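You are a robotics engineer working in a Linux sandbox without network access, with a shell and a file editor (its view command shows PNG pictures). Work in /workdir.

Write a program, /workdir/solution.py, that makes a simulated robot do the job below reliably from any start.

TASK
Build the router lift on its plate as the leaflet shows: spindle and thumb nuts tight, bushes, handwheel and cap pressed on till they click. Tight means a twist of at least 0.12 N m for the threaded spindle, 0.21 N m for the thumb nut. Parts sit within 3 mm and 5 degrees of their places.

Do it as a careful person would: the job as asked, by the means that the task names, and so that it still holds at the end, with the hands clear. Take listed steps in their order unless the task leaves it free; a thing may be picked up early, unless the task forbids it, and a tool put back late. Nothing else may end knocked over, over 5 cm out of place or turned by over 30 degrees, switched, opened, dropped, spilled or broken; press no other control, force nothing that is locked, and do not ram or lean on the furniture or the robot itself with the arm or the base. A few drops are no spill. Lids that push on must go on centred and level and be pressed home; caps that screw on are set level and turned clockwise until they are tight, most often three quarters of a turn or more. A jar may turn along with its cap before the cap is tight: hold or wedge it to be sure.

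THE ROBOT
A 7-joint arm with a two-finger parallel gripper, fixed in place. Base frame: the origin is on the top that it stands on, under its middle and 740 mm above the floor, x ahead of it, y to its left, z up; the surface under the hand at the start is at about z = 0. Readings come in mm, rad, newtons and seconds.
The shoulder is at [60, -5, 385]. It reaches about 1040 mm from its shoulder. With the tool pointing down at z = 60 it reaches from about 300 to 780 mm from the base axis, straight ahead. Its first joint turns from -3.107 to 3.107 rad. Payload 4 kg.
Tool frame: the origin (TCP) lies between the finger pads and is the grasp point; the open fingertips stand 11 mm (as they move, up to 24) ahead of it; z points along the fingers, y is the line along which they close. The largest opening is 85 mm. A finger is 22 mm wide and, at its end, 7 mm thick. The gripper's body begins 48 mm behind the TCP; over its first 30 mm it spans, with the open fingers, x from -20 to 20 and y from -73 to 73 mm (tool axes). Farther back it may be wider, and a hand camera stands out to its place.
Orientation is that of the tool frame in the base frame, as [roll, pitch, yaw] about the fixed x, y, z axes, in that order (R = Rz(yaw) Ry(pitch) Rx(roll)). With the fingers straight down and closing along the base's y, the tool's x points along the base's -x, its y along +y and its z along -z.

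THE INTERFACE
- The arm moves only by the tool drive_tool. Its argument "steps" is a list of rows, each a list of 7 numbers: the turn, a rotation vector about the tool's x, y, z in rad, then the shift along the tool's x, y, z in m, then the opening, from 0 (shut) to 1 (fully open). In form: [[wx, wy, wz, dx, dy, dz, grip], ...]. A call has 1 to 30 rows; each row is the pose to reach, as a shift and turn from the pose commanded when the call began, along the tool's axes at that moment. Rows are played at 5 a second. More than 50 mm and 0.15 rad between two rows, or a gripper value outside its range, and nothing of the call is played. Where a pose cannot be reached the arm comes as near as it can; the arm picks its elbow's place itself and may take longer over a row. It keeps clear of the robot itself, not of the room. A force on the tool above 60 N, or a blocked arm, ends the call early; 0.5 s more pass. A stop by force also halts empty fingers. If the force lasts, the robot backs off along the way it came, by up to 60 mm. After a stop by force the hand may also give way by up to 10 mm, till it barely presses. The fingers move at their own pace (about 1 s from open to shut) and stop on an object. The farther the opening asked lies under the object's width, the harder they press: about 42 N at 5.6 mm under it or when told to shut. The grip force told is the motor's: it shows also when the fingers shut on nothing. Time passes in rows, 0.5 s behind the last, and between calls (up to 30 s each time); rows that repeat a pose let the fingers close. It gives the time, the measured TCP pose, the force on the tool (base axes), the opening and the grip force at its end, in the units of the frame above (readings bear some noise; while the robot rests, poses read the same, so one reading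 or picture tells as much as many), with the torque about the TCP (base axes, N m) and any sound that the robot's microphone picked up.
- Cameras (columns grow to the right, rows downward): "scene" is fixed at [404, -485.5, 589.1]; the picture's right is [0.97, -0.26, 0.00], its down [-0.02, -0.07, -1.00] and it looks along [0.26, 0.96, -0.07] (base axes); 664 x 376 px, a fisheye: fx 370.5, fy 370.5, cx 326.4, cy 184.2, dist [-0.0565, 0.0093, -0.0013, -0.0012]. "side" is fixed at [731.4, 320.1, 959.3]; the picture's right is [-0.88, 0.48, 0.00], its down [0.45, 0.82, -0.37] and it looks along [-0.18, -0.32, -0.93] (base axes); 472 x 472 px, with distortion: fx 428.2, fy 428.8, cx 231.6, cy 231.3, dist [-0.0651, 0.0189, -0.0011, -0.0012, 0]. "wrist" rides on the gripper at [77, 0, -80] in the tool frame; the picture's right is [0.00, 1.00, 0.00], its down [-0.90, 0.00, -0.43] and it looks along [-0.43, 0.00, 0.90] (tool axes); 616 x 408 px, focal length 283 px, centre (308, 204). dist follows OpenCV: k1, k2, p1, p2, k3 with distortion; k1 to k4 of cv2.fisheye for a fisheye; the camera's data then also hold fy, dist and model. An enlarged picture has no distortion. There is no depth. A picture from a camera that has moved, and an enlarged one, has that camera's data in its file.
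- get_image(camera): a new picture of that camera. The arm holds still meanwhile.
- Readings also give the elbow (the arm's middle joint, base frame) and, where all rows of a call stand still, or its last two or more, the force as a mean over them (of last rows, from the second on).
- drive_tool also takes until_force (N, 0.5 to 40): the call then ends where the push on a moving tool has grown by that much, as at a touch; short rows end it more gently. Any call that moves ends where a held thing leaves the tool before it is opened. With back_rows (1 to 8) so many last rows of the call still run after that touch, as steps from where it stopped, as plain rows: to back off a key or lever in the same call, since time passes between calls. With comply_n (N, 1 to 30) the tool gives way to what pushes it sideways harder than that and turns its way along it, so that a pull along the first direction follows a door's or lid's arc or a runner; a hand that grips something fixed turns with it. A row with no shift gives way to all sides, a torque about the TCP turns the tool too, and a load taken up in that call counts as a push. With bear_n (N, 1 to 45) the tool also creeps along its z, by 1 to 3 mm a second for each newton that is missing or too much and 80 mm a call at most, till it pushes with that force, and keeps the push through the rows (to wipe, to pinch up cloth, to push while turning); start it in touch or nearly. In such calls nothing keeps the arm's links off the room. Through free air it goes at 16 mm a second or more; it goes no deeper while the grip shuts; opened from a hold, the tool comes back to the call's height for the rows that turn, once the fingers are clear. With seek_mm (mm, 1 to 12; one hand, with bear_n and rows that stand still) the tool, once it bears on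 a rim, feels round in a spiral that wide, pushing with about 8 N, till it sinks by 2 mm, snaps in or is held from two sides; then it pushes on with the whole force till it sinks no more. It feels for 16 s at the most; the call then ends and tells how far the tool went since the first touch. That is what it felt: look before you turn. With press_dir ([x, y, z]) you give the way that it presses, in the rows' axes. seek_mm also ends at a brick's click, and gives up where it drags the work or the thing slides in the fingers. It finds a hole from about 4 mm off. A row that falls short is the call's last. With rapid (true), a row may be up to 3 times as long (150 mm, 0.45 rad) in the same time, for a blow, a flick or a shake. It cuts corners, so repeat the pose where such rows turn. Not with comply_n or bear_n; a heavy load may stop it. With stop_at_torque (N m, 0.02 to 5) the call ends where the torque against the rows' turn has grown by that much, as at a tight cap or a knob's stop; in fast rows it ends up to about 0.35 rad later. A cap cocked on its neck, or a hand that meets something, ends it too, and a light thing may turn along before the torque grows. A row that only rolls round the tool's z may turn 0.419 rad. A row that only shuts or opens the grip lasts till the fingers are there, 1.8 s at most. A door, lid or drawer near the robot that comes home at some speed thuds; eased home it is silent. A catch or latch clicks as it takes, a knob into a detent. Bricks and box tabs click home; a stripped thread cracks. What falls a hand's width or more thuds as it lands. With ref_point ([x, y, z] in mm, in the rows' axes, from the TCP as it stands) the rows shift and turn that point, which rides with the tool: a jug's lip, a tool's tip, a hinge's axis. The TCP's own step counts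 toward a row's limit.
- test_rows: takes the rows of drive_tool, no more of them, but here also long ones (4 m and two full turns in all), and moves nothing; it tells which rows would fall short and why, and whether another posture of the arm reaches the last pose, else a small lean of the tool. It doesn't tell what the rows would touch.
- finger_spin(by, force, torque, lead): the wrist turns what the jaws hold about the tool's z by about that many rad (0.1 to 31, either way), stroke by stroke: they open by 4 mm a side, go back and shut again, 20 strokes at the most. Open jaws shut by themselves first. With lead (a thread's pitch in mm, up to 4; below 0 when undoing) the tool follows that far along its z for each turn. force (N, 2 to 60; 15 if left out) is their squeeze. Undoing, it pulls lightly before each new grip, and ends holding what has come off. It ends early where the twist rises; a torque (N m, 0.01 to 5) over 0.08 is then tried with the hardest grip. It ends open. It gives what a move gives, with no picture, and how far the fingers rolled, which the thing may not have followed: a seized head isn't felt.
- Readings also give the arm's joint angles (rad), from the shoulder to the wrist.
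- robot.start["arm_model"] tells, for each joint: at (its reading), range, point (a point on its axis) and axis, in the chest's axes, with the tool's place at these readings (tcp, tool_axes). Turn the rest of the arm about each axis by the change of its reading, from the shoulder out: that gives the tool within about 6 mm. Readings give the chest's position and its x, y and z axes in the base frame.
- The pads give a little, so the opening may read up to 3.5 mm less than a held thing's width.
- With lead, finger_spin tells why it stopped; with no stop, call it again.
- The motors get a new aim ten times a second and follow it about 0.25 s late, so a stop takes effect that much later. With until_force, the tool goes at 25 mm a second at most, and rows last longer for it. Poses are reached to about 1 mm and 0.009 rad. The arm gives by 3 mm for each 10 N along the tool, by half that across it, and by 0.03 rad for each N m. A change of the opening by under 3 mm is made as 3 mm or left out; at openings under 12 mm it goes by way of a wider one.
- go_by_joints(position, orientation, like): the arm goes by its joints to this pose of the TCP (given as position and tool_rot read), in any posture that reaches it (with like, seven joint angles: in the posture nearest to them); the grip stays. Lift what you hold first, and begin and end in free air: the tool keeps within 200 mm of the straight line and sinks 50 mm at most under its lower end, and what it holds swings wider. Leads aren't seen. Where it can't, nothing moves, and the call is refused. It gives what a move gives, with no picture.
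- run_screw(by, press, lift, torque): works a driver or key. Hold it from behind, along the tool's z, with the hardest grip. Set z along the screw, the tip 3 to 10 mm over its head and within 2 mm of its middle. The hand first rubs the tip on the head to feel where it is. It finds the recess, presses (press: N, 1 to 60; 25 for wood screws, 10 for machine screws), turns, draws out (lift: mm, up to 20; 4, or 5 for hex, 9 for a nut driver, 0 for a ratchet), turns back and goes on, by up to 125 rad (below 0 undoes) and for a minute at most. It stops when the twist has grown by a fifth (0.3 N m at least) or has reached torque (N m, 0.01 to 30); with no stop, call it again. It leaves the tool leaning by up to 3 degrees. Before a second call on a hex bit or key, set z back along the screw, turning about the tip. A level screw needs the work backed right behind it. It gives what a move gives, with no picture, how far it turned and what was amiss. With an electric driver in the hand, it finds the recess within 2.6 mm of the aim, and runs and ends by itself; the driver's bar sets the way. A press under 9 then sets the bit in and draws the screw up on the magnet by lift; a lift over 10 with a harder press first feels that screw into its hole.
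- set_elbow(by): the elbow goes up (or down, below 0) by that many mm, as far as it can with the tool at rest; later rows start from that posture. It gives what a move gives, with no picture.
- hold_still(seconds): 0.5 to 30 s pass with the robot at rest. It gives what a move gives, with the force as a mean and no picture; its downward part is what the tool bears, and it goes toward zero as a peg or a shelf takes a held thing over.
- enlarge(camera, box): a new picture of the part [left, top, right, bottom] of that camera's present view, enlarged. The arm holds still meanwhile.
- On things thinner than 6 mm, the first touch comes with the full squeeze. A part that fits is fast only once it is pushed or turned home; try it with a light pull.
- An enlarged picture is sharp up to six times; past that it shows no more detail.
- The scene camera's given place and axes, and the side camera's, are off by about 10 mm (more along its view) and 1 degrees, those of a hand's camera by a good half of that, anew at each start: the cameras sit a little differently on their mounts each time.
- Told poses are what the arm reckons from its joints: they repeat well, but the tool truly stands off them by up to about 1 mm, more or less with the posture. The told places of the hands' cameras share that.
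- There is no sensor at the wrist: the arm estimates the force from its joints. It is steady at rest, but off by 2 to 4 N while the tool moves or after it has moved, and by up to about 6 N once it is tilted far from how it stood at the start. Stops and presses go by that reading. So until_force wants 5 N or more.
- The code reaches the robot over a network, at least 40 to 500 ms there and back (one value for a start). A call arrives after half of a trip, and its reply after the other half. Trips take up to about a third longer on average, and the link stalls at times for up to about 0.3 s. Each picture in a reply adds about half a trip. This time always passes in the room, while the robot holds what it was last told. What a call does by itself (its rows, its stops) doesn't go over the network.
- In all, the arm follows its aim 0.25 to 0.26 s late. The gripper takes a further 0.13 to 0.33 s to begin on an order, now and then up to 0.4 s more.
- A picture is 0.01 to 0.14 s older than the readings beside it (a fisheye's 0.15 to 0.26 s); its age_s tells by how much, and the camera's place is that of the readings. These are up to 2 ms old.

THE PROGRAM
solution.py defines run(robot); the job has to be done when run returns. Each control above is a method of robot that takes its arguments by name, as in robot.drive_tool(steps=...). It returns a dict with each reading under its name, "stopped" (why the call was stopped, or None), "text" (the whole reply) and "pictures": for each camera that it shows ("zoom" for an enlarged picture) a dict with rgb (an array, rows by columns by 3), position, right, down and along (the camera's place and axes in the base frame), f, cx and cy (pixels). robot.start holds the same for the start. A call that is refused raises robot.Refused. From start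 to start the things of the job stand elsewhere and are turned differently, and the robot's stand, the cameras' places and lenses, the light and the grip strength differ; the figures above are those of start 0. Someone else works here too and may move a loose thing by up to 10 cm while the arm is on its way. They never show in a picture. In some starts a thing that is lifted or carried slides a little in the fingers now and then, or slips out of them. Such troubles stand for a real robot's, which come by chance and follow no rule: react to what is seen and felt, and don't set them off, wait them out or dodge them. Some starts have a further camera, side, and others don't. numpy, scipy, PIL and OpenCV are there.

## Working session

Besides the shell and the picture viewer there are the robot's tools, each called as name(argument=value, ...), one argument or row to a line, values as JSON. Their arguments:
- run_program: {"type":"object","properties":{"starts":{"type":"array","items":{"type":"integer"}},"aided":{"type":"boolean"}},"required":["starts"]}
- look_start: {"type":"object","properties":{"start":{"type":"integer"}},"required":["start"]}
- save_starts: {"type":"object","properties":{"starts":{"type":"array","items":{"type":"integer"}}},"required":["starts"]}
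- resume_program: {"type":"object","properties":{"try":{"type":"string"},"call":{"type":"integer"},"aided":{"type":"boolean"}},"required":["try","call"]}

Start 0 reads:
time_s: 0.0
position: [528.5, -194.7, 269.2]
tool_rot: [-3.142, 0.0, 3.141]
ft_force: [0.0, 0.0, 0.0]
torque: [0.0, 0.0, 0.0]
grip_width: 85.2
gripper_force: 0.1
joint angles: [-0.031, 0.639, 0.609, 1.515, -0.391, 1.112, -2.419]
elbow: [314.0, -14.2, 720.0]
chest position: [0.1, 0.1, 384.7]
chest axes: [[1.0, 0.0004, 0.0], [-0.0004, 1.0, 0.0], [0.0, 0.0, 1.0]]
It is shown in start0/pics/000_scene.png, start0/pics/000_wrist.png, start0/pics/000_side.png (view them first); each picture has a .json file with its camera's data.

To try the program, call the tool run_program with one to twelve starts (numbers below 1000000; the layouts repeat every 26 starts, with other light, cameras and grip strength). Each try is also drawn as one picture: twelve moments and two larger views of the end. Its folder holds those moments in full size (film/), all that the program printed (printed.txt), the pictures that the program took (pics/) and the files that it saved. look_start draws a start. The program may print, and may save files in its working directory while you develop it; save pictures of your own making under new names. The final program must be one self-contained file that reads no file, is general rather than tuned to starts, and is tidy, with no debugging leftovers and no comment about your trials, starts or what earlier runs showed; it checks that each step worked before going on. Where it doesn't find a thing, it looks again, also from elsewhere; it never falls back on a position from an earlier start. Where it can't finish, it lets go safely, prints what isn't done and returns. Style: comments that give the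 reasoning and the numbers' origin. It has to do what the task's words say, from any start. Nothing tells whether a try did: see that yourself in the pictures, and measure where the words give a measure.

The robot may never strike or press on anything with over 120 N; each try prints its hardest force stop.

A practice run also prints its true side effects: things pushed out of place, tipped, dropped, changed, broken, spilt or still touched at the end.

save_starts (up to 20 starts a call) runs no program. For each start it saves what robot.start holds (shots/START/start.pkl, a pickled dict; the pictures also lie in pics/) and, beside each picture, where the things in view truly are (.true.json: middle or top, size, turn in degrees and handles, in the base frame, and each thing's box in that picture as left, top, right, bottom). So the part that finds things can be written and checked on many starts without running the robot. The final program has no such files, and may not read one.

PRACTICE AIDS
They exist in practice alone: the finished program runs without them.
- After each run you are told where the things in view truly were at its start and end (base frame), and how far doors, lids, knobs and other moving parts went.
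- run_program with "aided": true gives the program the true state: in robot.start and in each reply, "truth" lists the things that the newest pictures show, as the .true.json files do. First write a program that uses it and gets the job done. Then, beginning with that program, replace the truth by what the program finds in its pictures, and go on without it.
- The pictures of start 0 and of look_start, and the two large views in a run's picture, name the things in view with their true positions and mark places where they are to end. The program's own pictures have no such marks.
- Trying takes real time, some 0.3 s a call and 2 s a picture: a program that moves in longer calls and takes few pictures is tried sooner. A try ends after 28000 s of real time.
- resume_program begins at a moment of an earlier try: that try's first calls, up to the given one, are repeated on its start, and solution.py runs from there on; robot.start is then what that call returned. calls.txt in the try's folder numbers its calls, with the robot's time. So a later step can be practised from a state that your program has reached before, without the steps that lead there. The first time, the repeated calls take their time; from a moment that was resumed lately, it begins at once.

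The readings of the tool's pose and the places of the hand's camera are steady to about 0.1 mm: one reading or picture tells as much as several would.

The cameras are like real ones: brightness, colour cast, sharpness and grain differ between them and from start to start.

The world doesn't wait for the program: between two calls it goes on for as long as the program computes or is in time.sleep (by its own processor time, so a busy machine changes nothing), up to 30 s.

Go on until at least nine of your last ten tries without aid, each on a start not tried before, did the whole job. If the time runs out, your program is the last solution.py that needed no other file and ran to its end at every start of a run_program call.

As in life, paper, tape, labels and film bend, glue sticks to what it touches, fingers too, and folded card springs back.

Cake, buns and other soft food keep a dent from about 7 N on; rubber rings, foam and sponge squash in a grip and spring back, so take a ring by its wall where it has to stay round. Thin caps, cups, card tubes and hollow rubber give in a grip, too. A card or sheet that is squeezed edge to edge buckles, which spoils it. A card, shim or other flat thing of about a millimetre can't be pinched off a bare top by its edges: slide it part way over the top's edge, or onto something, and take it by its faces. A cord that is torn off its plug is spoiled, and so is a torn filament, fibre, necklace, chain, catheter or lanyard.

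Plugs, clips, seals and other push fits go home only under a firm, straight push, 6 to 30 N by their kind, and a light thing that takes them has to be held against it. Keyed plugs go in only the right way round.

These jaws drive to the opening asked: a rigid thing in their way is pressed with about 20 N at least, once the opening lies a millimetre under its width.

```bash
cd /workdir; ls -laR . | head -50; for f in start0/pics/*.json; do echo $f; cat $f; echo; done; nproc; free -g; python3 -V; pip list 2>/dev/null
```

```text
.:
total 16
drwxr-xr-x  4 agent agent 4096 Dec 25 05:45 .
drwxr-xr-x 22 root  root  4096 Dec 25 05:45 ..
drwxr-xr-x  2 agent agent 4096 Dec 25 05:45 pics
drwxr-xr-x  3 agent agent 4096 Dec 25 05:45 start0

./pics:
total 8
drwxr-xr-x 2 agent agent 4096 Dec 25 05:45 .
drwxr-xr-x 4 agent agent 4096 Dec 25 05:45 ..

./start0:
total 12
drwxr-xr-x 3 agent agent 4096 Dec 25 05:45 .
drwxr-xr-x 4 agent agent 4096 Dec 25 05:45 ..
drwxr-xr-x 2 agent agent 4096 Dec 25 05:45 pics

./start0/pics:
total 1004
drwxr-xr-x 2 agent agent   4096 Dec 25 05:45 .
drwxr-xr-x 3 agent agent   4096 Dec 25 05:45 ..
-rw-r--r-- 1 agent agent    273 Jan  1  1970 000_scene.json
-rw-r--r-- 1 agent agent 331251 Jan  1  1970 000_scene.png
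-rw-r--r-- 1 agent agent    275 Jan  1  1970 000_side.json
-rw-r--r-- 1 agent agent 313504 Jan  1  1970 000_side.png
-rw-r--r-- 1 agent agent    190 Jan  1  1970 000_wrist.json
-rw-r--r-- 1 agent agent 359263 Jan  1  1970 000_wrist.png
start0/pics/000_scene.json
{"position": [404.0, -485.5, 589.1], "right": [0.9651, -0.2619, 0.0], "down": [-0.0176, -0.065, -0.9977], "along": [0.2613, 0.9629, -0.0673], "f": 370.5, "cx": 326.4, "cy": 184.2, "fy": 370.5, "dist": [-0.0565, 0.0093, -0.0013, -0.0012], "model": "fisheye", "age_s": 0.219}
start0/pics/000_side.json
{"position": [731.4, 320.1, 959.3], "right": [-0.8779, 0.4788, 0.0], "down": [0.4453, 0.8166, -0.3671], "along": [-0.1758, -0.3223, -0.9302], "f": 428.2, "cx": 231.6, "cy": 231.3, "fy": 428.8, "dist": [-0.0651, 0.0189, -0.0011, -0.0012, 0], "model": "radial", "age_s": 0.045}
start0/pics/000_wrist.json
{"position": [451.7, -194.9, 348.4], "right": [-0.0008, 1.0, 0.001], "down": [0.903, 0.0003, 0.4296], "along": [0.4296, 0.0012, -0.903], "f": 283.1, "cx": 308.0, "cy": 204.0, "age_s": 0.031}
2
               total        used        free      shared  buff/cache   available
Mem:               3           0           3           0           0           3
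Swap:              0           0           0
Python 3.13.15
```

View /workdir/start0/pics/000_scene.png

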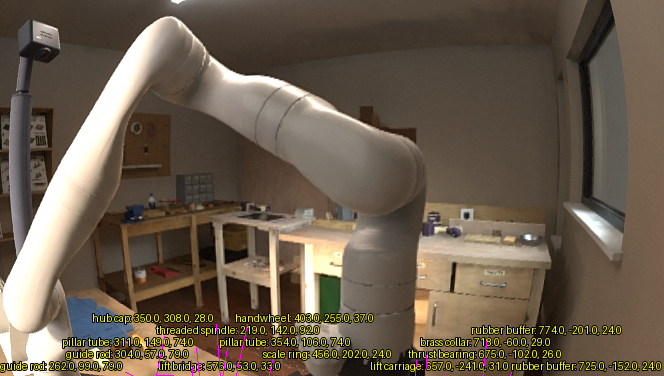

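View /workdir/start0/pics/000_wrist.png

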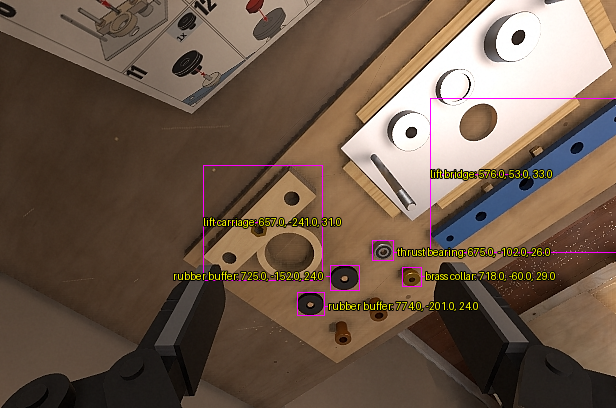

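View /workdir/start0/pics/000_side.png

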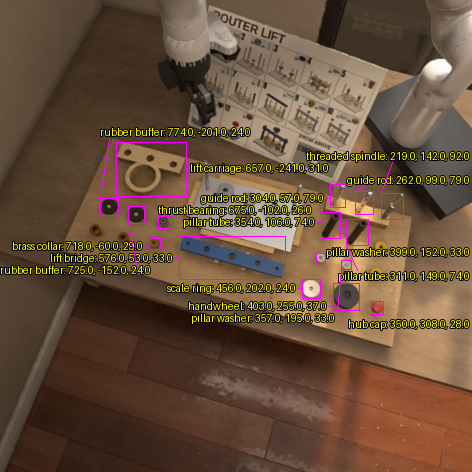

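save_starts(
  starts=[0,1,2,3,4,5,6,7,8,9,10,11,12],
)

```text
shots/0: start.pkl, pics/000_scene.true.json, pics/000_wrist.true.json, pics/000_side.true.json
shots/1: start.pkl, pics/000_scene.true.json, pics/000_wrist.true.json, pics/000_side.true.json
shots/2: start.pkl, pics/000_scene.true.json, pics/000_wrist.true.json, pics/000_side.true.json
shots/3: start.pkl, pics/000_scene.true.json, pics/000_wrist.true.json, pics/000_side.true.json
shots/4: start.pkl, pics/000_scene.true.json, pics/000_wrist.true.json, pics/000_side.true.json
shots/5: start.pkl, pics/000_scene.true.json, pics/000_wrist.true.json, pics/000_side.true.json
shots/6: start.pkl, pics/000_scene.true.json, pics/000_wrist.true.json, pics/000_side.true.json
start 7: the simulator could not run this start; take another
shots/8: start.pkl, pics/000_scene.true.json, pics/000_wrist.true.json, pics/000_side.true.json
shots/9: start.pkl, pics/000_scene.true.json, pics/000_wrist.true.json, pics/000_side.true.json
shots/10: start.pkl, pics/000_scene.true.json, pics/000_wrist.true.json, pics/000_side.true.json
shots/11: start.pkl, pics/000_scene.true.json, pics/000_wrist.true.json, pics/000_side.true.json
shots/12: start.pkl, pics/000_scene.true.json, pics/000_wrist.true.json, pics/000_side.true.json
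```

```bash
cd /workdir; ls -R shots | head -40; python3 -c "
import numpy, scipy, cv2, PIL
print(numpy.__version__, scipy.__version__, cv2.__version__, PIL.__version__)"
```

```text
shots:
0
1
10
11
12
2
3
4
5
6
8
9

shots/0:
pics
start.pkl

shots/0/pics:
000_scene.json
000_scene.png
000_scene.true.json
000_side.json
000_side.png
000_side.true.json
000_wrist.json
000_wrist.png
000_wrist.true.json

shots/1:
pics
start.pkl

shots/1/pics:
000_scene.json
000_scene.png
000_scene.true.json
000_side.json
000_side.png
000_side.true.json
2.3.5 1.16.1 4.12.0 12.3.0
```

```bash
cd /workdir; python3 -c "
import json
for c in ['side','wrist','scene']:
    d=json.load(open(f'shots/0/pics/000_{c}.true.json'))
    print(c, type(d))
    if isinstance(d,dict):
        for k,v in d.items():
            if isinstance(v,list):
                print(k)
                for x in v: print('  ',x)
            else: print(k,v)
    else:
        for x in d: print(x)
import pickle
s=pickle.load(open('shots/0/start.pkl','rb'))
for k,v in s.items():
    if k!='pictures': print(k,v)
print({k:list(v.keys()) for k,v in s['pictures'].items()})
"
```

```text
side <class 'dict'>
time_s 0.0
things
   {'name': 'lift carriage', 'centre': [657.0, -241.0, 31.0], 'size': [166.0, 121.0, 22.0], 'yaw': 135.0, 'tilt': 0, 'foot_top_z': [20.0, 42.0], 'box': [116, 142, 186, 196]}
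   {'name': 'lift bridge', 'centre': [576.0, 53.0, 33.0], 'size': [240.0, 32.0, 10.0], 'yaw': 135.0, 'tilt': 0, 'foot_top_z': [28.0, 38.0], 'box': [179, 236, 285, 279]}
   {'name': 'thrust bearing', 'centre': [675.0, -102.0, 26.0], 'size': [26.0, 26.0, 12.0], 'yaw': 135.0, 'tilt': 0, 'foot_top_z': [20.0, 32.0], 'box': [158, 216, 169, 228]}
   {'name': 'brass collar', 'centre': [718.0, -60.0, 29.0], 'size': [24.0, 24.0, 18.0], 'yaw': 135.0, 'tilt': 0, 'foot_top_z': [20.0, 38.0], 'box': [149, 238, 160, 249]}
   {'name': 'scale ring', 'centre': [456.0, 202.0, 24.0], 'size': [40.0, 40.0, 9.0], 'yaw': 135.0, 'tilt': 0, 'foot_top_z': [20.0, 29.0], 'box': [302, 279, 320, 298]}
   {'name': 'guide rod', 'centre': [304.0, 57.0, 79.0], 'size': [12.0, 12.0, 118.0], 'yaw': 135.0, 'tilt': 0, 'foot_top_z': [20.0, 138.0], 'box': [330, 184, 345, 207]}
   {'name': 'rubber buffer', 'centre': [725.0, -152.0, 24.0], 'size': [40.0, 40.0, 8.0], 'yaw': 135.0, 'tilt': 0, 'foot_top_z': [20.0, 28.0], 'box': [128, 206, 144, 223]}
   {'name': 'pillar tube', 'centre': [354.0, 106.0, 74.0], 'size': [18.0, 18.0, 108.0], 'yaw': 135.0, 'tilt': 0, 'foot_top_z': [20.0, 128.0], 'box': [321, 212, 340, 238]}
   {'name': 'pillar washer', 'centre': [399.0, 152.0, 33.0], 'size': [22.0, 22.0, 3.0], 'yaw': 135.0, 'tilt': 0, 'foot_top_z': [32.0, 35.0], 'box': [316, 253, 325, 263]}
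   {'name': 'guide rod', 'centre': [262.0, 99.0, 79.0], 'size': [12.0, 12.0, 118.0], 'yaw': 135.0, 'tilt': 0, 'foot_top_z': [20.0, 138.0], 'box': [355, 191, 373, 214]}
   {'name': 'rubber buffer', 'centre': [774.0, -201.0, 24.0], 'size': [40.0, 40.0, 8.0], 'yaw': 135.0, 'tilt': 0, 'foot_top_z': [20.0, 28.0], 'box': [100, 198, 118, 215]}
   {'name': 'pillar tube', 'centre': [311.0, 149.0, 74.0], 'size': [18.0, 18.0, 108.0], 'yaw': 135.0, 'tilt': 0, 'foot_top_z': [20.0, 128.0], 'box': [346, 219, 368, 245]}
   {'name': 'pillar washer', 'centre': [357.0, 195.0, 33.0], 'size': [22.0, 22.0, 3.0], 'yaw': 135.0, 'tilt': 0, 'foot_top_z': [32.0, 35.0], 'box': [341, 260, 351, 269]}
   {'name': 'threaded spindle', 'centre': [219.0, 142.0, 92.0], 'size': [12.0, 12.0, 145.0], 'yaw': 135.0, 'tilt': 0, 'foot_top_z': [20.0, 165.0], 'box': [381, 193, 403, 219]}
   {'name': 'handwheel', 'centre': [403.0, 255.0, 37.0], 'size': [56.0, 56.0, 35.0], 'yaw': 135.0, 'tilt': 0, 'foot_top_z': [20.0, 55.0], 'box': [333, 283, 359, 310]}
   {'name': 'hub cap', 'centre': [350.0, 308.0, 28.0], 'size': [26.0, 26.0, 16.0], 'yaw': 135.0, 'tilt': 0, 'foot_top_z': [20.0, 36.0], 'box': [371, 301, 383, 314]}
wrist <class 'dict'>
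time_s 0.0
things
   {'name': 'lift carriage', 'centre': [657.0, -241.0, 31.0], 'size': [166.0, 121.0, 22.0], 'yaw': 135.0, 'tilt': 0, 'foot_top_z': [20.0, 42.0], 'box': [203, 165, 322, 280]}
   {'name': 'lift bridge', 'centre': [576.0, 53.0, 33.0], 'size': [240.0, 32.0, 10.0], 'yaw': 135.0, 'tilt': 0, 'foot_top_z': [28.0, 38.0], 'box': [430, 98, 616, 252]}
   {'name': 'thrust bearing', 'centre': [675.0, -102.0, 26.0], 'size': [26.0, 26.0, 12.0], 'yaw': 135.0, 'tilt': 0, 'foot_top_z': [20.0, 32.0], 'box': [372, 240, 393, 260]}
   {'name': 'brass collar', 'centre': [718.0, -60.0, 29.0], 'size': [24.0, 24.0, 18.0], 'yaw': 135.0, 'tilt': 0, 'foot_top_z': [20.0, 38.0], 'box': [402, 267, 421, 286]}
   {'name': 'scale ring', 'centre': [456.0, 202.0, 24.0], 'size': [40.0, 40.0, 9.0], 'yaw': 135.0, 'tilt': 0, 'foot_top_z': [20.0, 29.0]}
   {'name': 'guide rod', 'centre': [304.0, 57.0, 79.0], 'size': [12.0, 12.0, 118.0], 'yaw': 135.0, 'tilt': 0, 'foot_top_z': [20.0, 138.0]}
   {'name': 'rubber buffer', 'centre': [725.0, -152.0, 24.0], 'size': [40.0, 40.0, 8.0], 'yaw': 135.0, 'tilt': 0, 'foot_top_z': [20.0, 28.0], 'box': [330, 265, 359, 290]}
   {'name': 'pillar tube', 'centre': [354.0, 106.0, 74.0], 'size': [18.0, 18.0, 108.0], 'yaw': 135.0, 'tilt': 0, 'foot_top_z': [20.0, 128.0]}
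   {'name': 'pillar washer', 'centre': [399.0, 152.0, 33.0], 'size': [22.0, 22.0, 3.0], 'yaw': 135.0, 'tilt': 0, 'foot_top_z': [32.0, 35.0]}
   {'name': 'guide rod', 'centre': [262.0, 99.0, 79.0], 'size': [12.0, 12.0, 118.0], 'yaw': 135.0, 'tilt': 0, 'foot_top_z': [20.0, 138.0]}
   {'name': 'rubber buffer', 'centre': [774.0, -201.0, 24.0], 'size': [40.0, 40.0, 8.0], 'yaw': 135.0, 'tilt': 0, 'foot_top_z': [20.0, 28.0], 'box': [297, 292, 324, 315]}
   {'name': 'pillar tube', 'centre': [311.0, 149.0, 74.0], 'size': [18.0, 18.0, 108.0], 'yaw': 135.0, 'tilt': 0, 'foot_top_z': [20.0, 128.0]}
   {'name': 'pillar washer', 'centre': [357.0, 195.0, 33.0], 'size': [22.0, 22.0, 3.0], 'yaw': 135.0, 'tilt': 0, 'foot_top_z': [32.0, 35.0]}
   {'name': 'threaded spindle', 'centre': [219.0, 142.0, 92.0], 'size': [12.0, 12.0, 145.0], 'yaw': 135.0, 'tilt': 0, 'foot_top_z': [20.0, 165.0]}
   {'name': 'handwheel', 'centre': [403.0, 255.0, 37.0], 'size': [56.0, 56.0, 35.0], 'yaw': 135.0, 'tilt': 0, 'foot_top_z': [20.0, 55.0]}
   {'name': 'hub cap', 'centre': [350.0, 308.0, 28.0], 'size': [26.0, 26.0, 16.0], 'yaw': 135.0, 'tilt': 0, 'foot_top_z': [20.0, 36.0]}
scene <class 'dict'>
time_s 0.0
things
   {'name': 'lift carriage', 'centre': [657.0, -241.0, 31.0], 'size': [166.0, 121.0, 22.0], 'yaw': 135.0, 'tilt': 0, 'foot_top_z': [20.0, 42.0], 'box': [370, 474, 525, 576]}
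   {'name': 'lift bridge', 'centre': [576.0, 53.0, 33.0], 'size': [240.0, 32.0, 10.0], 'yaw': 135.0, 'tilt': 0, 'foot_top_z': [28.0, 38.0], 'box': [287, 411, 385, 453]}
   {'name': 'thrust bearing', 'centre': [675.0, -102.0, 26.0], 'size': [26.0, 26.0, 12.0], 'yaw': 135.0, 'tilt': 0, 'foot_top_z': [20.0, 32.0], 'box': [408, 466, 425, 481]}
   {'name': 'brass collar', 'centre': [718.0, -60.0, 29.0], 'size': [24.0, 24.0, 18.0], 'yaw': 135.0, 'tilt': 0, 'foot_top_z': [20.0, 38.0], 'box': [420, 446, 434, 460]}
   {'name': 'scale ring', 'centre': [456.0, 202.0, 24.0], 'size': [40.0, 40.0, 9.0], 'yaw': 135.0, 'tilt': 0, 'foot_top_z': [20.0, 29.0], 'box': [263, 400, 282, 413]}
   {'name': 'guide rod', 'centre': [304.0, 57.0, 79.0], 'size': [12.0, 12.0, 118.0], 'yaw': 135.0, 'tilt': 0, 'foot_top_z': [20.0, 138.0], 'box': [195, 410, 211, 446]}
   {'name': 'rubber buffer', 'centre': [725.0, -152.0, 24.0], 'size': [40.0, 40.0, 8.0], 'yaw': 135.0, 'tilt': 0, 'foot_top_z': [20.0, 28.0], 'box': [437, 470, 465, 492]}
   {'name': 'pillar tube', 'centre': [354.0, 106.0, 74.0], 'size': [18.0, 18.0, 108.0], 'yaw': 135.0, 'tilt': 0, 'foot_top_z': [20.0, 128.0], 'box': [219, 396, 236, 439]}
   {'name': 'pillar washer', 'centre': [399.0, 152.0, 33.0], 'size': [22.0, 22.0, 3.0], 'yaw': 135.0, 'tilt': 0, 'foot_top_z': [32.0, 35.0]}
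   {'name': 'guide rod', 'centre': [262.0, 99.0, 79.0], 'size': [12.0, 12.0, 118.0], 'yaw': 135.0, 'tilt': 0, 'foot_top_z': [20.0, 138.0], 'box': [175, 396, 191, 433]}
   {'name': 'rubber buffer', 'centre': [774.0, -201.0, 24.0], 'size': [40.0, 40.0, 8.0], 'yaw': 135.0, 'tilt': 0, 'foot_top_z': [20.0, 28.0], 'box': [471, 473, 503, 499]}
   {'name': 'pillar tube', 'centre': [311.0, 149.0, 74.0], 'size': [18.0, 18.0, 108.0], 'yaw': 135.0, 'tilt': 0, 'foot_top_z': [20.0, 128.0], 'box': [200, 385, 216, 427]}
   {'name': 'pillar washer', 'centre': [357.0, 195.0, 33.0], 'size': [22.0, 22.0, 3.0], 'yaw': 135.0, 'tilt': 0, 'foot_top_z': [32.0, 35.0]}
   {'name': 'threaded spindle', 'centre': [219.0, 142.0, 92.0], 'size': [12.0, 12.0, 145.0], 'yaw': 135.0, 'tilt': 0, 'foot_top_z': [20.0, 165.0], 'box': [156, 375, 173, 420]}
   {'name': 'handwheel', 'centre': [403.0, 255.0, 37.0], 'size': [56.0, 56.0, 35.0], 'yaw': 135.0, 'tilt': 0, 'foot_top_z': [20.0, 55.0], 'box': [235, 379, 260, 401]}
   {'name': 'hub cap', 'centre': [350.0, 308.0, 28.0], 'size': [26.0, 26.0, 16.0], 'yaw': 135.0, 'tilt': 0, 'foot_top_z': [20.0, 36.0], 'box': [220, 378, 232, 388]}
stopped None
text time_s: 0.0
position: [528.5, -194.7, 269.2]
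tool_rot: [-3.142, 0.0, 3.141]
ft_force: [0.0, 0.0, 0.0]
torque: [0.0, 0.0, 0.0]
grip_width: 85.2
gripper_force: 0.1
joint angles: [-0.031, 0.639, 0.609, 1.515, -0.391, 1.112, -2.419]
elbow: [314.0, -14.2, 720.0]
chest position: [0.1, 0.1, 384.7]
chest axes: [[1.0, 0.0004, 0.0], [-0.0004, 1.0, 0.0], [0.0, 0.0, 1.0]]
time_s 0.0
position [528.5, -194.7, 269.2]
tool_rot [-3.142, 0.0, 3.141]
ft_force [0.0, 0.0, 0.0]
torque [0.0, 0.0, 0.0]
grip_width 85.2
gripper_force 0.1
joint angles [-0.031, 0.639, 0.609, 1.515, -0.391, 1.112, -2.419]
elbow [314.0, -14.2, 720.0]
chest position [0.1, 0.1, 384.7]
chest axes [[1.0, 0.0004, 0.0], [-0.0004, 1.0, 0.0], [0.0, 0.0, 1.0]]
arm_model {'at': [-0.03107, 0.63914, 0.60842, 1.51512, -0.39078, 1.1109, -2.41955], 'range': [[-3.05433, 3.05433], [-2.19911, 2.19911], [-3.05433, 3.05433], [0.03491, 2.53073], [-3.05433, 3.05433], [-2.04204, 2.04204], [-3.05433, 3.05433]], 'point': [[60.0, 0.0, -128.3], [59.8, -5.4, 0.0], [185.1, -15.6, 168.9], [313.6, -14.4, 335.6], [456.9, -132.6, 240.8], [528.2, -195.2, 193.8], [528.4, -195.0, 26.3]], 'axis': [[0.0, 0.0, 1.0], [0.031, 0.9995, 0.0], [-0.5962, 0.0185, -0.8026], [0.484, 0.8059, -0.341], [-0.6727, 0.5919, 0.4441], [0.6607, 0.7507, 0.0003], [0.0, -0.0004, 1.0]], 'slides': [False, False, False, False, False, False, False], 'tcp': [528.3, -194.9, -115.7], 'tool_axes': [[-1.0, -0.0003, 0.0001], [-0.0003, 1.0, 0.0004], [0.0, 0.0004, -1.0]]}
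{'scene': ['position', 'right', 'down', 'along', 'f', 'cx', 'cy', 'fy', 'dist', 'model', 'age_s', 'rgb'], 'wrist': ['position', 'right', 'down', 'along', 'f', 'cx', 'cy', 'age_s', 'rgb'], 'side': ['position', 'right', 'down', 'along', 'f', 'cx', 'cy', 'fy', 'dist', 'model', 'age_s', 'rgb']}
```

```bash
cd /workdir; mkdir -p tmp; python3 -c "
import cv2, numpy as np
ims=[cv2.imread(f'shots/{s}/pics/000_side.png') for s in [0,1,2,3,4,5,6,8,9,10,11,12]]
print([i.shape for i in ims])
ims=[cv2.resize(i,(472,472)) for i in ims]
cv2.imwrite('tmp/side.png',np.vstack([np.hstack(ims[i*4:i*4+4]) for i in range(3)]))
ims=[cv2.imread(f'shots/{s}/pics/000_wrist.png') for s in [0,1,2,3,4,5,6,8,9,10,11,12]]
print([i.shape for i in ims])
cv2.imwrite('tmp/wrist.png',np.vstack([np.hstack(ims[i*3:i*3+3]) for i in range(4)]))
"
```

```text
[(472, 472, 3), (472, 472, 3), (472, 472, 3), (472, 472, 3), (472, 472, 3), (472, 472, 3), (472, 472, 3), (472, 472, 3), (472, 472, 3), (472, 472, 3), (472, 472, 3), (472, 472, 3)]
[(408, 616, 3), (408, 616, 3), (408, 616, 3), (408, 616, 3), (408, 616, 3), (408, 616, 3), (408, 616, 3), (408, 616, 3), (408, 616, 3), (408, 616, 3), (408, 616, 3), (408, 616, 3)]
```

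View /workdir/tmp/side.png

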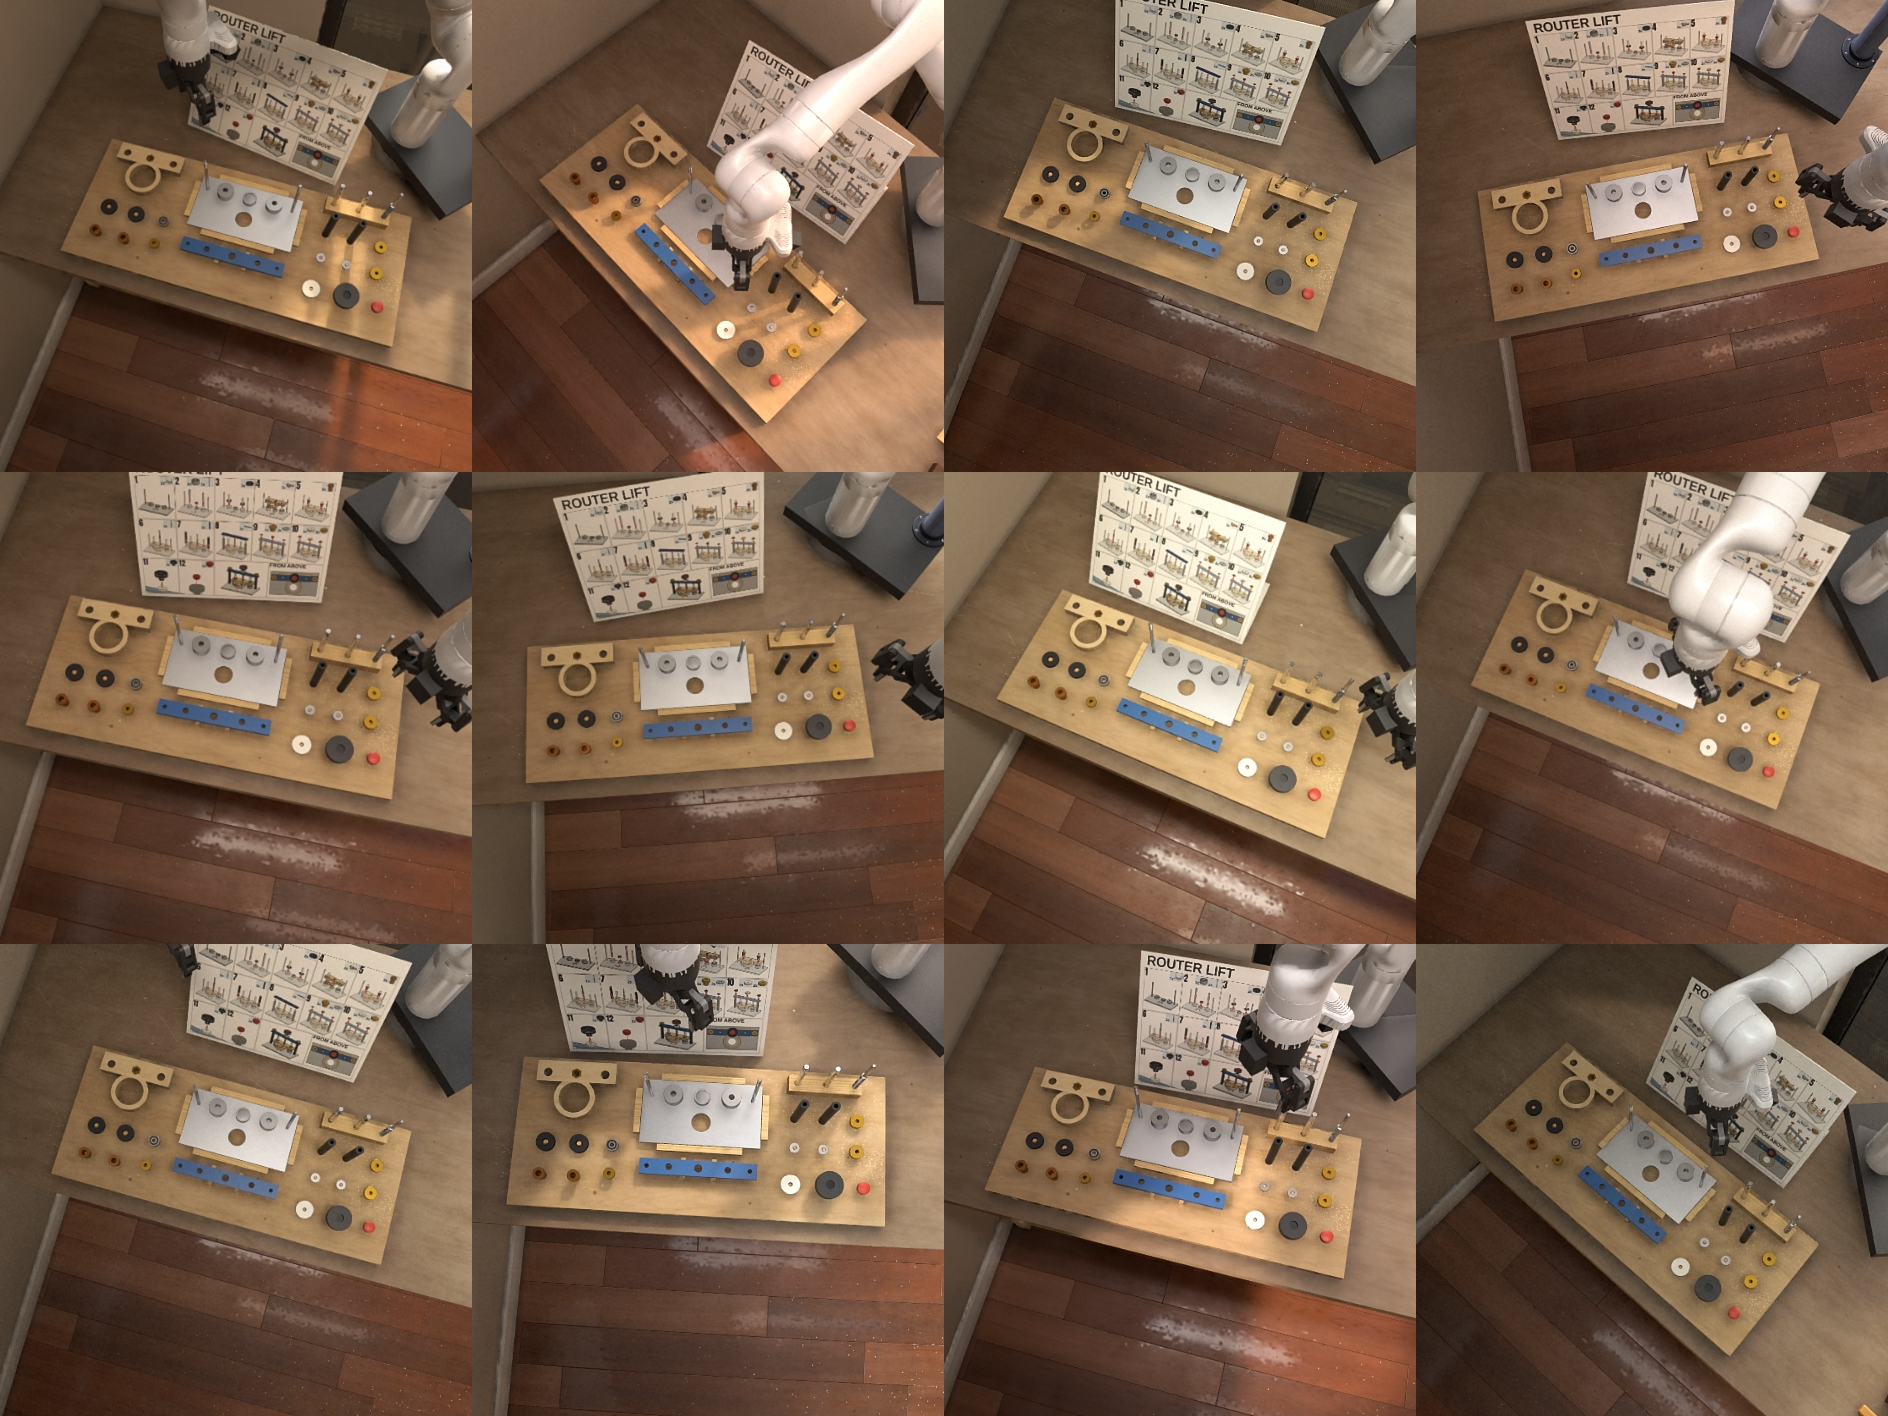

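View /workdir/tmp/wrist.png

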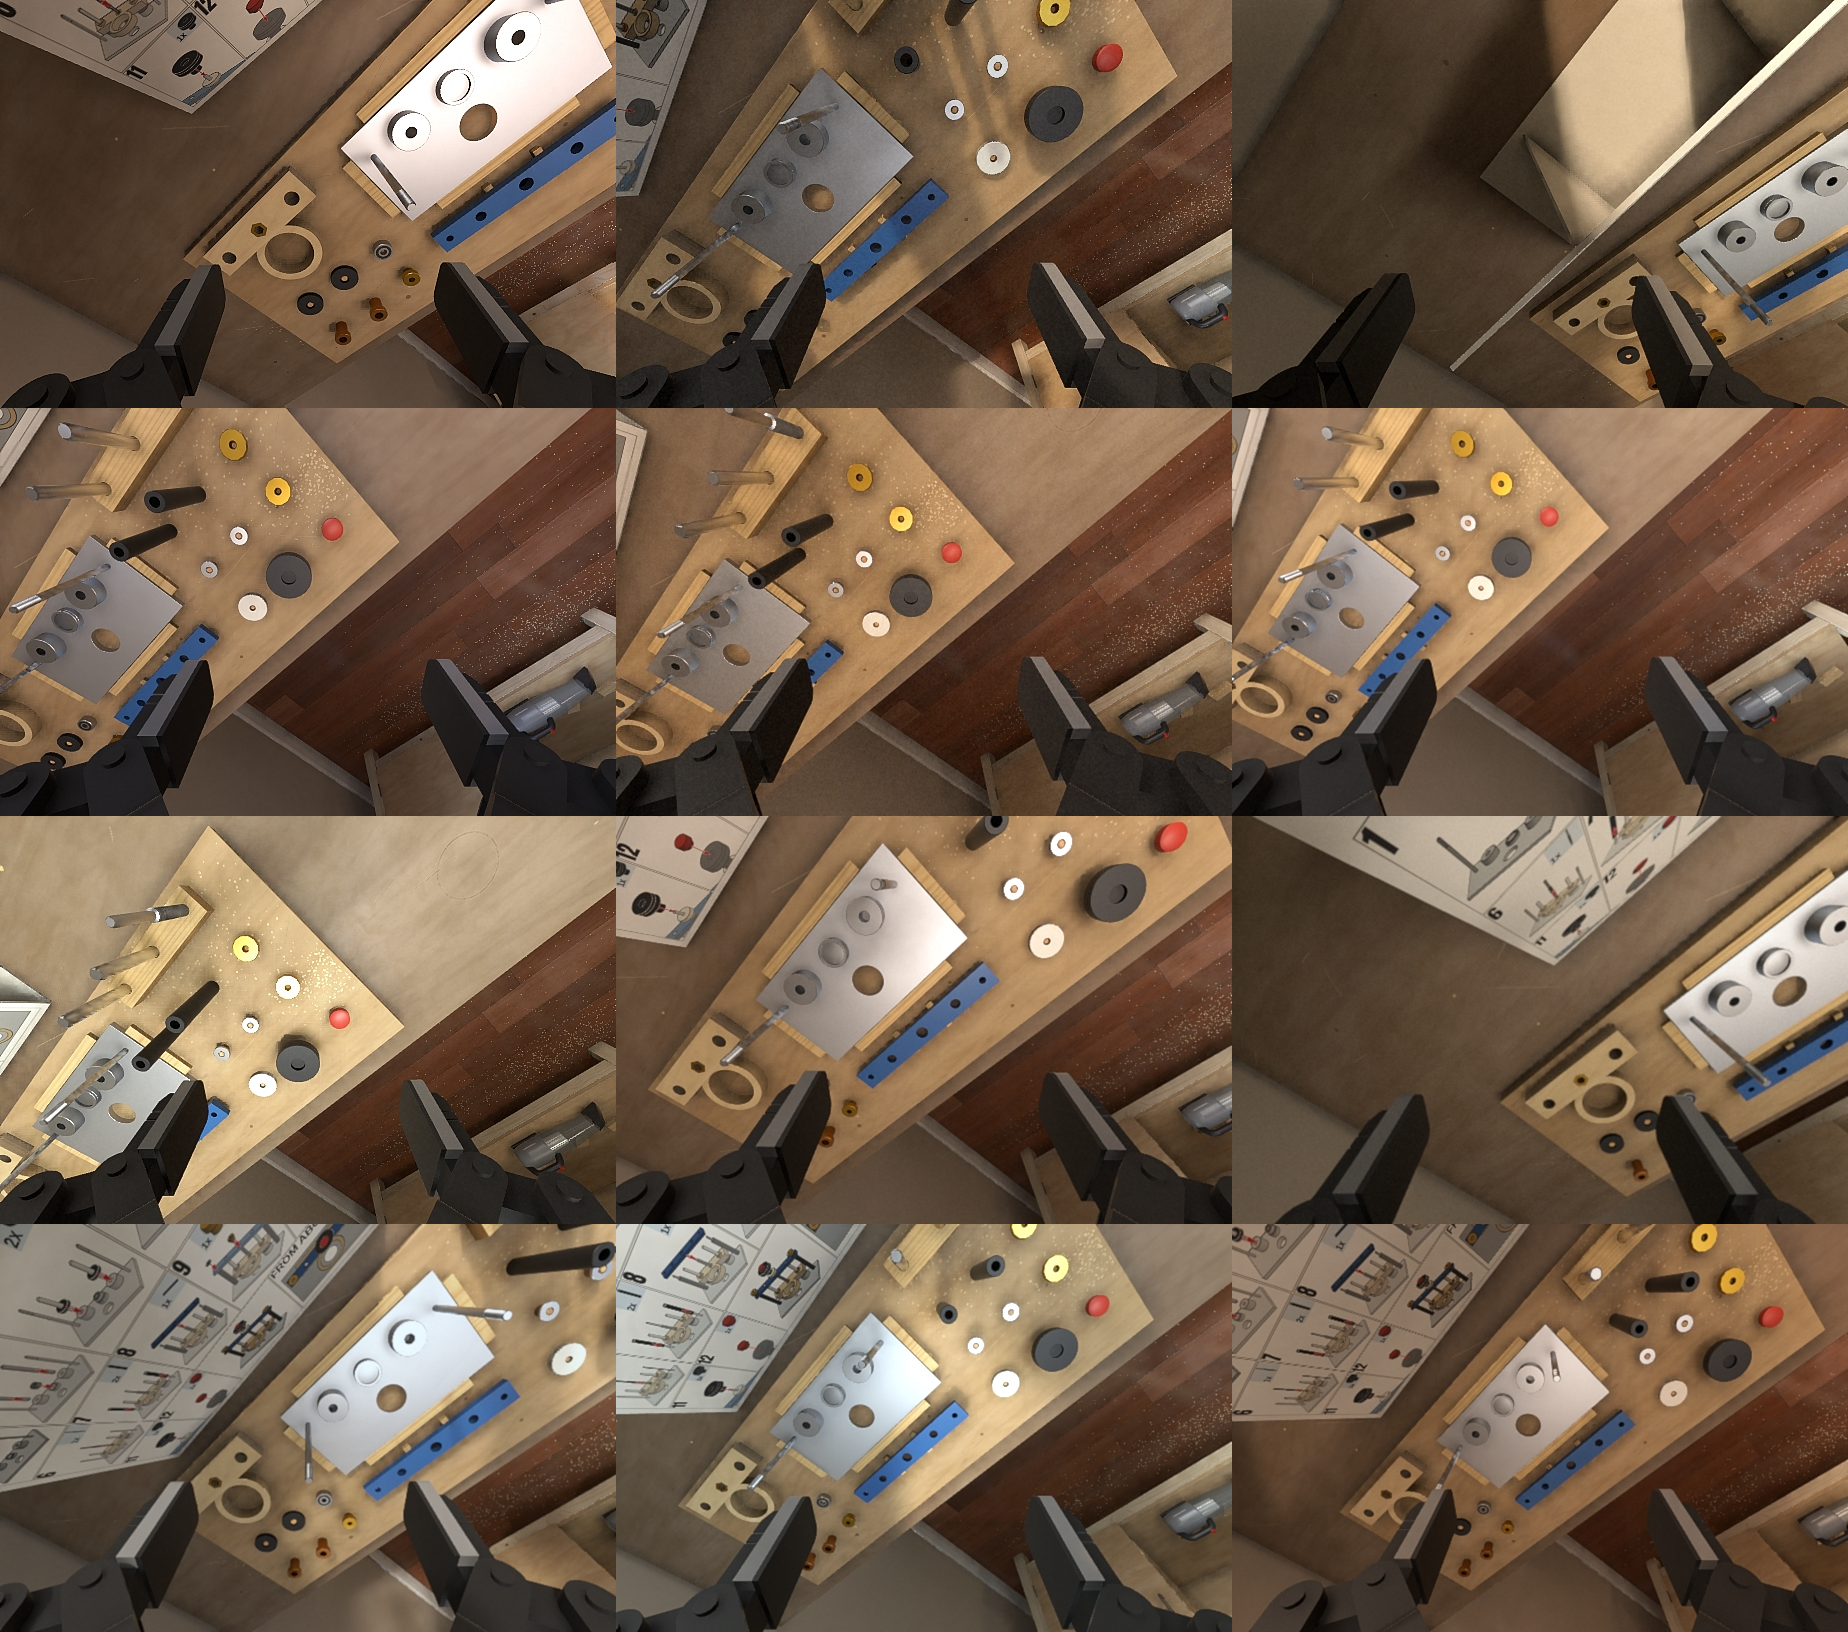

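```bash
cd /workdir; python3 -c "
import json, pickle, numpy as np
for s in [0,1,2,3,4,5,6,8,9,10,11,12]:
    d=json.load(open(f'shots/{s}/pics/000_side.true.json'))['things']
    st=pickle.load(open(f'shots/{s}/start.pkl','rb'))
    b=[t for t in d if t['name']=='lift bridge'][0]
    a=np.radians(b['yaw']);R=np.array([[np.cos(a),np.sin(a)],[-np.sin(a),np.cos(a)]])
    print(s,st['position'],st['tool_rot'],st['joint angles'],'bridge',b['centre'],b['yaw'], len(d))
    print('   ',[(t['name'][:9],*[int(round(x)) for x in R@(np.array(t['centre'][:2])-b['centre'][:2])],int(t['centre'][2]),int(t['yaw']-b['yaw'])) for t in d])
"
```

```text
0 [528.5, -194.7, 269.2] [-3.142, 0.0, 3.141] [-0.031, 0.639, 0.609, 1.515, -0.391, 1.112, -2.419] bridge [576.0, 53.0, 33.0] 135.0 16
    [('lift carr', -265, 151, 31, 0), ('lift brid', 0, 0, 33, 0), ('thrust be', -180, 40, 26, 0), ('brass col', -180, -21, 29, 0), ('scale rin', 190, -21, 24, 0), ('guide rod', 195, 190, 79, 0), ('rubber bu', -250, 40, 24, 0), ('pillar tu', 194, 120, 74, 0), ('pillar wa', 195, 55, 33, 0), ('guide rod', 255, 190, 79, 0), ('rubber bu', -320, 40, 24, 0), ('pillar tu', 255, 120, 74, 0), ('pillar wa', 255, 54, 33, 0), ('threaded ', 315, 190, 92, 0), ('handwheel', 265, -21, 37, 0), ('hub cap', 340, -21, 28, 0)]
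1 [509.2, 190.1, 276.0] [-3.142, 0.0, 3.14] [-0.007, 0.642, -0.67, 1.545, 0.429, 1.105, 2.381] bridge [647.0, 124.0, 33.0] 135.0 16
    [('lift carr', -265, 151, 31, 0), ('lift brid', 0, 0, 33, 0), ('thrust be', -180, 40, 26, 0), ('brass col', -180, -20, 29, 0), ('scale rin', 190, -20, 24, 0), ('guide rod', 194, 190, 79, 0), ('rubber bu', -250, 40, 24, 0), ('pillar tu', 195, 120, 74, 0), ('pillar wa', 195, 55, 33, 0), ('guide rod', 255, 190, 79, 0), ('rubber bu', -320, 40, 24, 0), ('pillar tu', 255, 120, 74, 0), ('pillar wa', 255, 55, 33, 0), ('threaded ', 315, 190, 92, 0), ('handwheel', 264, -20, 37, 0), ('hub cap', 339, -20, 28, 0)]
2 [424.5, -266.2, 301.0] [3.14, 0.0, -3.14] [-0.431, 0.442, 0.293, 1.658, -0.143, 1.063, -2.372] bridge [612.0, 159.0, 33.0] 135.0 16
    [('lift carr', -264, 150, 31, 0), ('lift brid', 0, 0, 33, 0), ('thrust be', -180, 40, 26, 0), ('brass col', -180, -20, 29, 0), ('scale rin', 191, -20, 24, 0), ('guide rod', 196, 190, 79, 0), ('rubber bu', -250, 40, 24, 0), ('pillar tu', 195, 120, 74, 0), ('pillar wa', 195, 55, 33, 0), ('guide rod', 255, 190, 79, 0), ('rubber bu', -320, 40, 24, 0), ('pillar tu', 256, 120, 74, 0), ('pillar wa', 256, 55, 33, 0), ('threaded ', 316, 190, 92, 0), ('handwheel', 266, -20, 37, 0), ('hub cap', 341, -20, 28, 0)]
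3 [399.7, 245.8, 303.8] [3.142, 0.0, 3.141] [0.443, 0.382, -0.244, 1.747, 0.106, 1.025, 2.414] bridge [612.0, 18.0, 33.0] 135.0 16
    [('lift carr', -265, 151, 31, 0), ('lift brid', 0, 0, 33, 0), ('thrust be', -180, 40, 26, 0), ('brass col', -180, -20, 29, 0), ('scale rin', 190, -19, 24, 0), ('guide rod', 195, 191, 79, 0), ('rubber bu', -250, 40, 24, 0), ('pillar tu', 195, 120, 74, 0), ('pillar wa', 195, 55, 33, 0), ('guide rod', 255, 190, 79, 0), ('rubber bu', -320, 40, 24, 0), ('pillar tu', 255, 121, 74, 0), ('pillar wa', 255, 56, 33, 0), ('threaded ', 315, 190, 92, 0), ('handwheel', 265, -19, 37, 0), ('hub cap', 340, -19, 28, 0)]
4 [404.7, 337.7, 312.1] [-3.142, 0.0, 3.14] [0.672, 0.499, -0.154, 1.518, 0.08, 1.131, 2.299] bridge [647.0, 124.0, 33.0] 135.0 16
    [('lift carr', -265, 151, 31, 0), ('lift brid', 0, 0, 33, 0), ('thrust be', -180, 40, 26, 0), ('brass col', -180, -20, 29, 0), ('scale rin', 190, -20, 24, 0), ('guide rod', 194, 190, 79, 0), ('rubber bu', -250, 40, 24, 0), ('pillar tu', 195, 120, 74, 0), ('pillar wa', 195, 55, 33, 0), ('guide rod', 255, 190, 79, 0), ('rubber bu', -320, 40, 24, 0), ('pillar tu', 255, 120, 74, 0), ('pillar wa', 255, 55, 33, 0), ('threaded ', 315, 190, 92, 0), ('handwheel', 264, -20, 37, 0), ('hub cap', 339, -20, 28, 0)]
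5 [442.1, 295.4, 364.5] [3.142, 0.0, -3.14] [0.478, 0.466, -0.279, 1.408, 0.129, 1.285, 2.377] bridge [647.0, 53.0, 33.0] 135.0 16
    [('lift carr', -265, 151, 31, 0), ('lift brid', 0, 0, 33, 0), ('thrust be', -180, 40, 26, 0), ('brass col', -180, -20, 29, 0), ('scale rin', 190, -21, 24, 0), ('guide rod', 195, 190, 79, 0), ('rubber bu', -250, 40, 24, 0), ('pillar tu', 195, 120, 74, 0), ('pillar wa', 195, 55, 33, 0), ('guide rod', 255, 190, 79, 0), ('rubber bu', -320, 40, 24, 0), ('pillar tu', 255, 120, 74, 0), ('pillar wa', 255, 55, 33, 0), ('threaded ', 315, 190, 92, 0), ('handwheel', 265, -21, 37, 0), ('hub cap', 340, -21, 28, 0)]
6 [354.1, 338.6, 269.7] [3.142, 0.0, 3.14] [0.756, 0.48, -0.14, 1.705, 0.079, 0.962, 2.215] bridge [647.0, 124.0, 33.0] 135.0 16
    [('lift carr', -265, 151, 31, 0), ('lift brid', 0, 0, 33, 0), ('thrust be', -180, 40, 26, 0), ('brass col', -180, -20, 29, 0), ('scale rin', 190, -20, 24, 0), ('guide rod', 194, 190, 79, 0), ('rubber bu', -250, 40, 24, 0), ('pillar tu', 195, 120, 74, 0), ('pillar wa', 195, 55, 33, 0), ('guide rod', 255, 190, 79, 0), ('rubber bu', -320, 40, 24, 0), ('pillar tu', 255, 120, 74, 0), ('pillar wa', 255, 55, 33, 0), ('threaded ', 315, 190, 92, 0), ('handwheel', 264, -20, 37, 0), ('hub cap', 339, -20, 28, 0)]
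8 [540.4, 60.1, 295.9] [3.142, 0.004, -3.138] [-0.464, 0.75, -1.054, 1.524, 0.674, 1.262, 2.461] bridge [647.0, 53.0, 33.0] 135.0 16
    [('lift carr', -264, 150, 31, 0), ('lift brid', 0, 0, 33, 0), ('thrust be', -180, 40, 26, 0), ('brass col', -180, -20, 29, 0), ('scale rin', 190, -21, 24, 0), ('guide rod', 195, 190, 79, 0), ('rubber bu', -250, 40, 24, 0), ('pillar tu', 195, 120, 74, 0), ('pillar wa', 195, 55, 33, 0), ('guide rod', 255, 190, 79, 0), ('rubber bu', -320, 40, 24, 0), ('pillar tu', 255, 120, 74, 0), ('pillar wa', 255, 54, 33, 0), ('threaded ', 315, 190, 92, 0), ('handwheel', 265, -21, 37, 0), ('hub cap', 340, -21, 28, 0)]
9 [539.0, -252.1, 288.6] [-3.14, 0.0, -3.138] [-0.169, 0.682, 0.574, 1.349, -0.374, 1.215, -2.368] bridge [647.0, 124.0, 33.0] 135.0 16
    [('lift carr', -265, 151, 31, 0), ('lift brid', 0, 0, 33, 0), ('thrust be', -180, 40, 26, 0), ('brass col', -180, -20, 29, 0), ('scale rin', 190, -20, 24, 0), ('guide rod', 194, 190, 79, 0), ('rubber bu', -250, 40, 24, 0), ('pillar tu', 195, 120, 74, 0), ('pillar wa', 195, 55, 33, 0), ('guide rod', 255, 190, 79, 0), ('rubber bu', -320, 40, 24, 0), ('pillar tu', 255, 120, 74, 0), ('pillar wa', 255, 55, 33, 0), ('threaded ', 315, 190, 92, 0), ('handwheel', 264, -20, 37, 0), ('hub cap', 339, -20, 28, 0)]
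10 [527.4, -131.3, 305.7] [-3.142, 0.0, -3.142] [0.26, 0.614, 0.885, 1.543, -0.494, 1.22, -2.435] bridge [647.0, 53.0, 33.0] 135.0 16
    [('lift carr', -265, 151, 31, 0), ('lift brid', 0, 0, 33, 0), ('thrust be', -180, 40, 26, 0), ('brass col', -180, -20, 29, 0), ('scale rin', 190, -21, 24, 0), ('guide rod', 195, 190, 79, 0), ('rubber bu', -250, 40, 24, 0), ('pillar tu', 195, 120, 74, 0), ('pillar wa', 195, 55, 33, 0), ('guide rod', 255, 190, 79, 0), ('rubber bu', -320, 40, 24, 0), ('pillar tu', 255, 120, 74, 0), ('pillar wa', 255, 55, 33, 0), ('threaded ', 315, 190, 92, 0), ('handwheel', 265, -21, 37, 0), ('hub cap', 340, -21, 28, 0)]
11 [482.3, 151.4, 357.0] [3.141, 0.0, -3.14] [-0.14, 0.476, -0.737, 1.534, 0.33, 1.26, 2.501] bridge [647.0, 124.0, 33.0] 135.0 16
    [('lift carr', -265, 151, 31, 0), ('lift brid', 0, 0, 33, 0), ('thrust be', -180, 40, 26, 0), ('brass col', -180, -20, 29, 0), ('scale rin', 190, -20, 24, 0), ('guide rod', 194, 190, 79, 0), ('rubber bu', -250, 40, 24, 0), ('pillar tu', 195, 120, 74, 0), ('pillar wa', 195, 55, 33, 0), ('guide rod', 255, 190, 79, 0), ('rubber bu', -320, 40, 24, 0), ('pillar tu', 255, 120, 74, 0), ('pillar wa', 255, 55, 33, 0), ('threaded ', 315, 190, 92, 0), ('handwheel', 264, -20, 37, 0), ('hub cap', 339, -20, 28, 0)]
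12 [475.0, 11.7, 346.5] [-3.141, 0.002, 3.142] [-0.724, 0.579, -1.187, 1.66, 0.557, 1.288, 2.573] bridge [647.0, 53.0, 33.0] 135.0 16
    [('lift carr', -265, 151, 31, 0), ('lift brid', 0, 0, 33, 0), ('thrust be', -180, 40, 26, 0), ('brass col', -180, -20, 29, 0), ('scale rin', 190, -21, 24, 0), ('guide rod', 195, 190, 79, 0), ('rubber bu', -250, 40, 24, 0), ('pillar tu', 195, 120, 74, 0), ('pillar wa', 195, 55, 33, 0), ('guide rod', 255, 190, 79, 0), ('rubber bu', -320, 40, 24, 0), ('pillar tu', 255, 120, 74, 0), ('pillar wa', 255, 55, 33, 0), ('threaded ', 315, 190, 92, 0), ('handwheel', 265, -21, 37, 0), ('hub cap', 340, -21, 28, 0)]
```

```bash
cd /workdir; cat > solution.py <<'EOF'
import numpy as np
def run(robot):
    print(robot.start.get('truth'))
    r = robot.enlarge(camera='side', box=[1110-944, 0, 1330-944, 150])
    print(r['text'])
    for b in [[170,0,245,50],[230,5,305,60],[300,15,385,75],[165,40,240,90],[225,45,300,100],[290,55,375,110],[165,80,240,125],[235,85,320,140],[280,90,360,145]]:
        r = robot.enlarge(camera='side', box=b)
    print({k:(v if k!='rgb' else v.shape) for k,v in r['pictures']['zoom'].items()})
EOF
```

```text
(no output)
```

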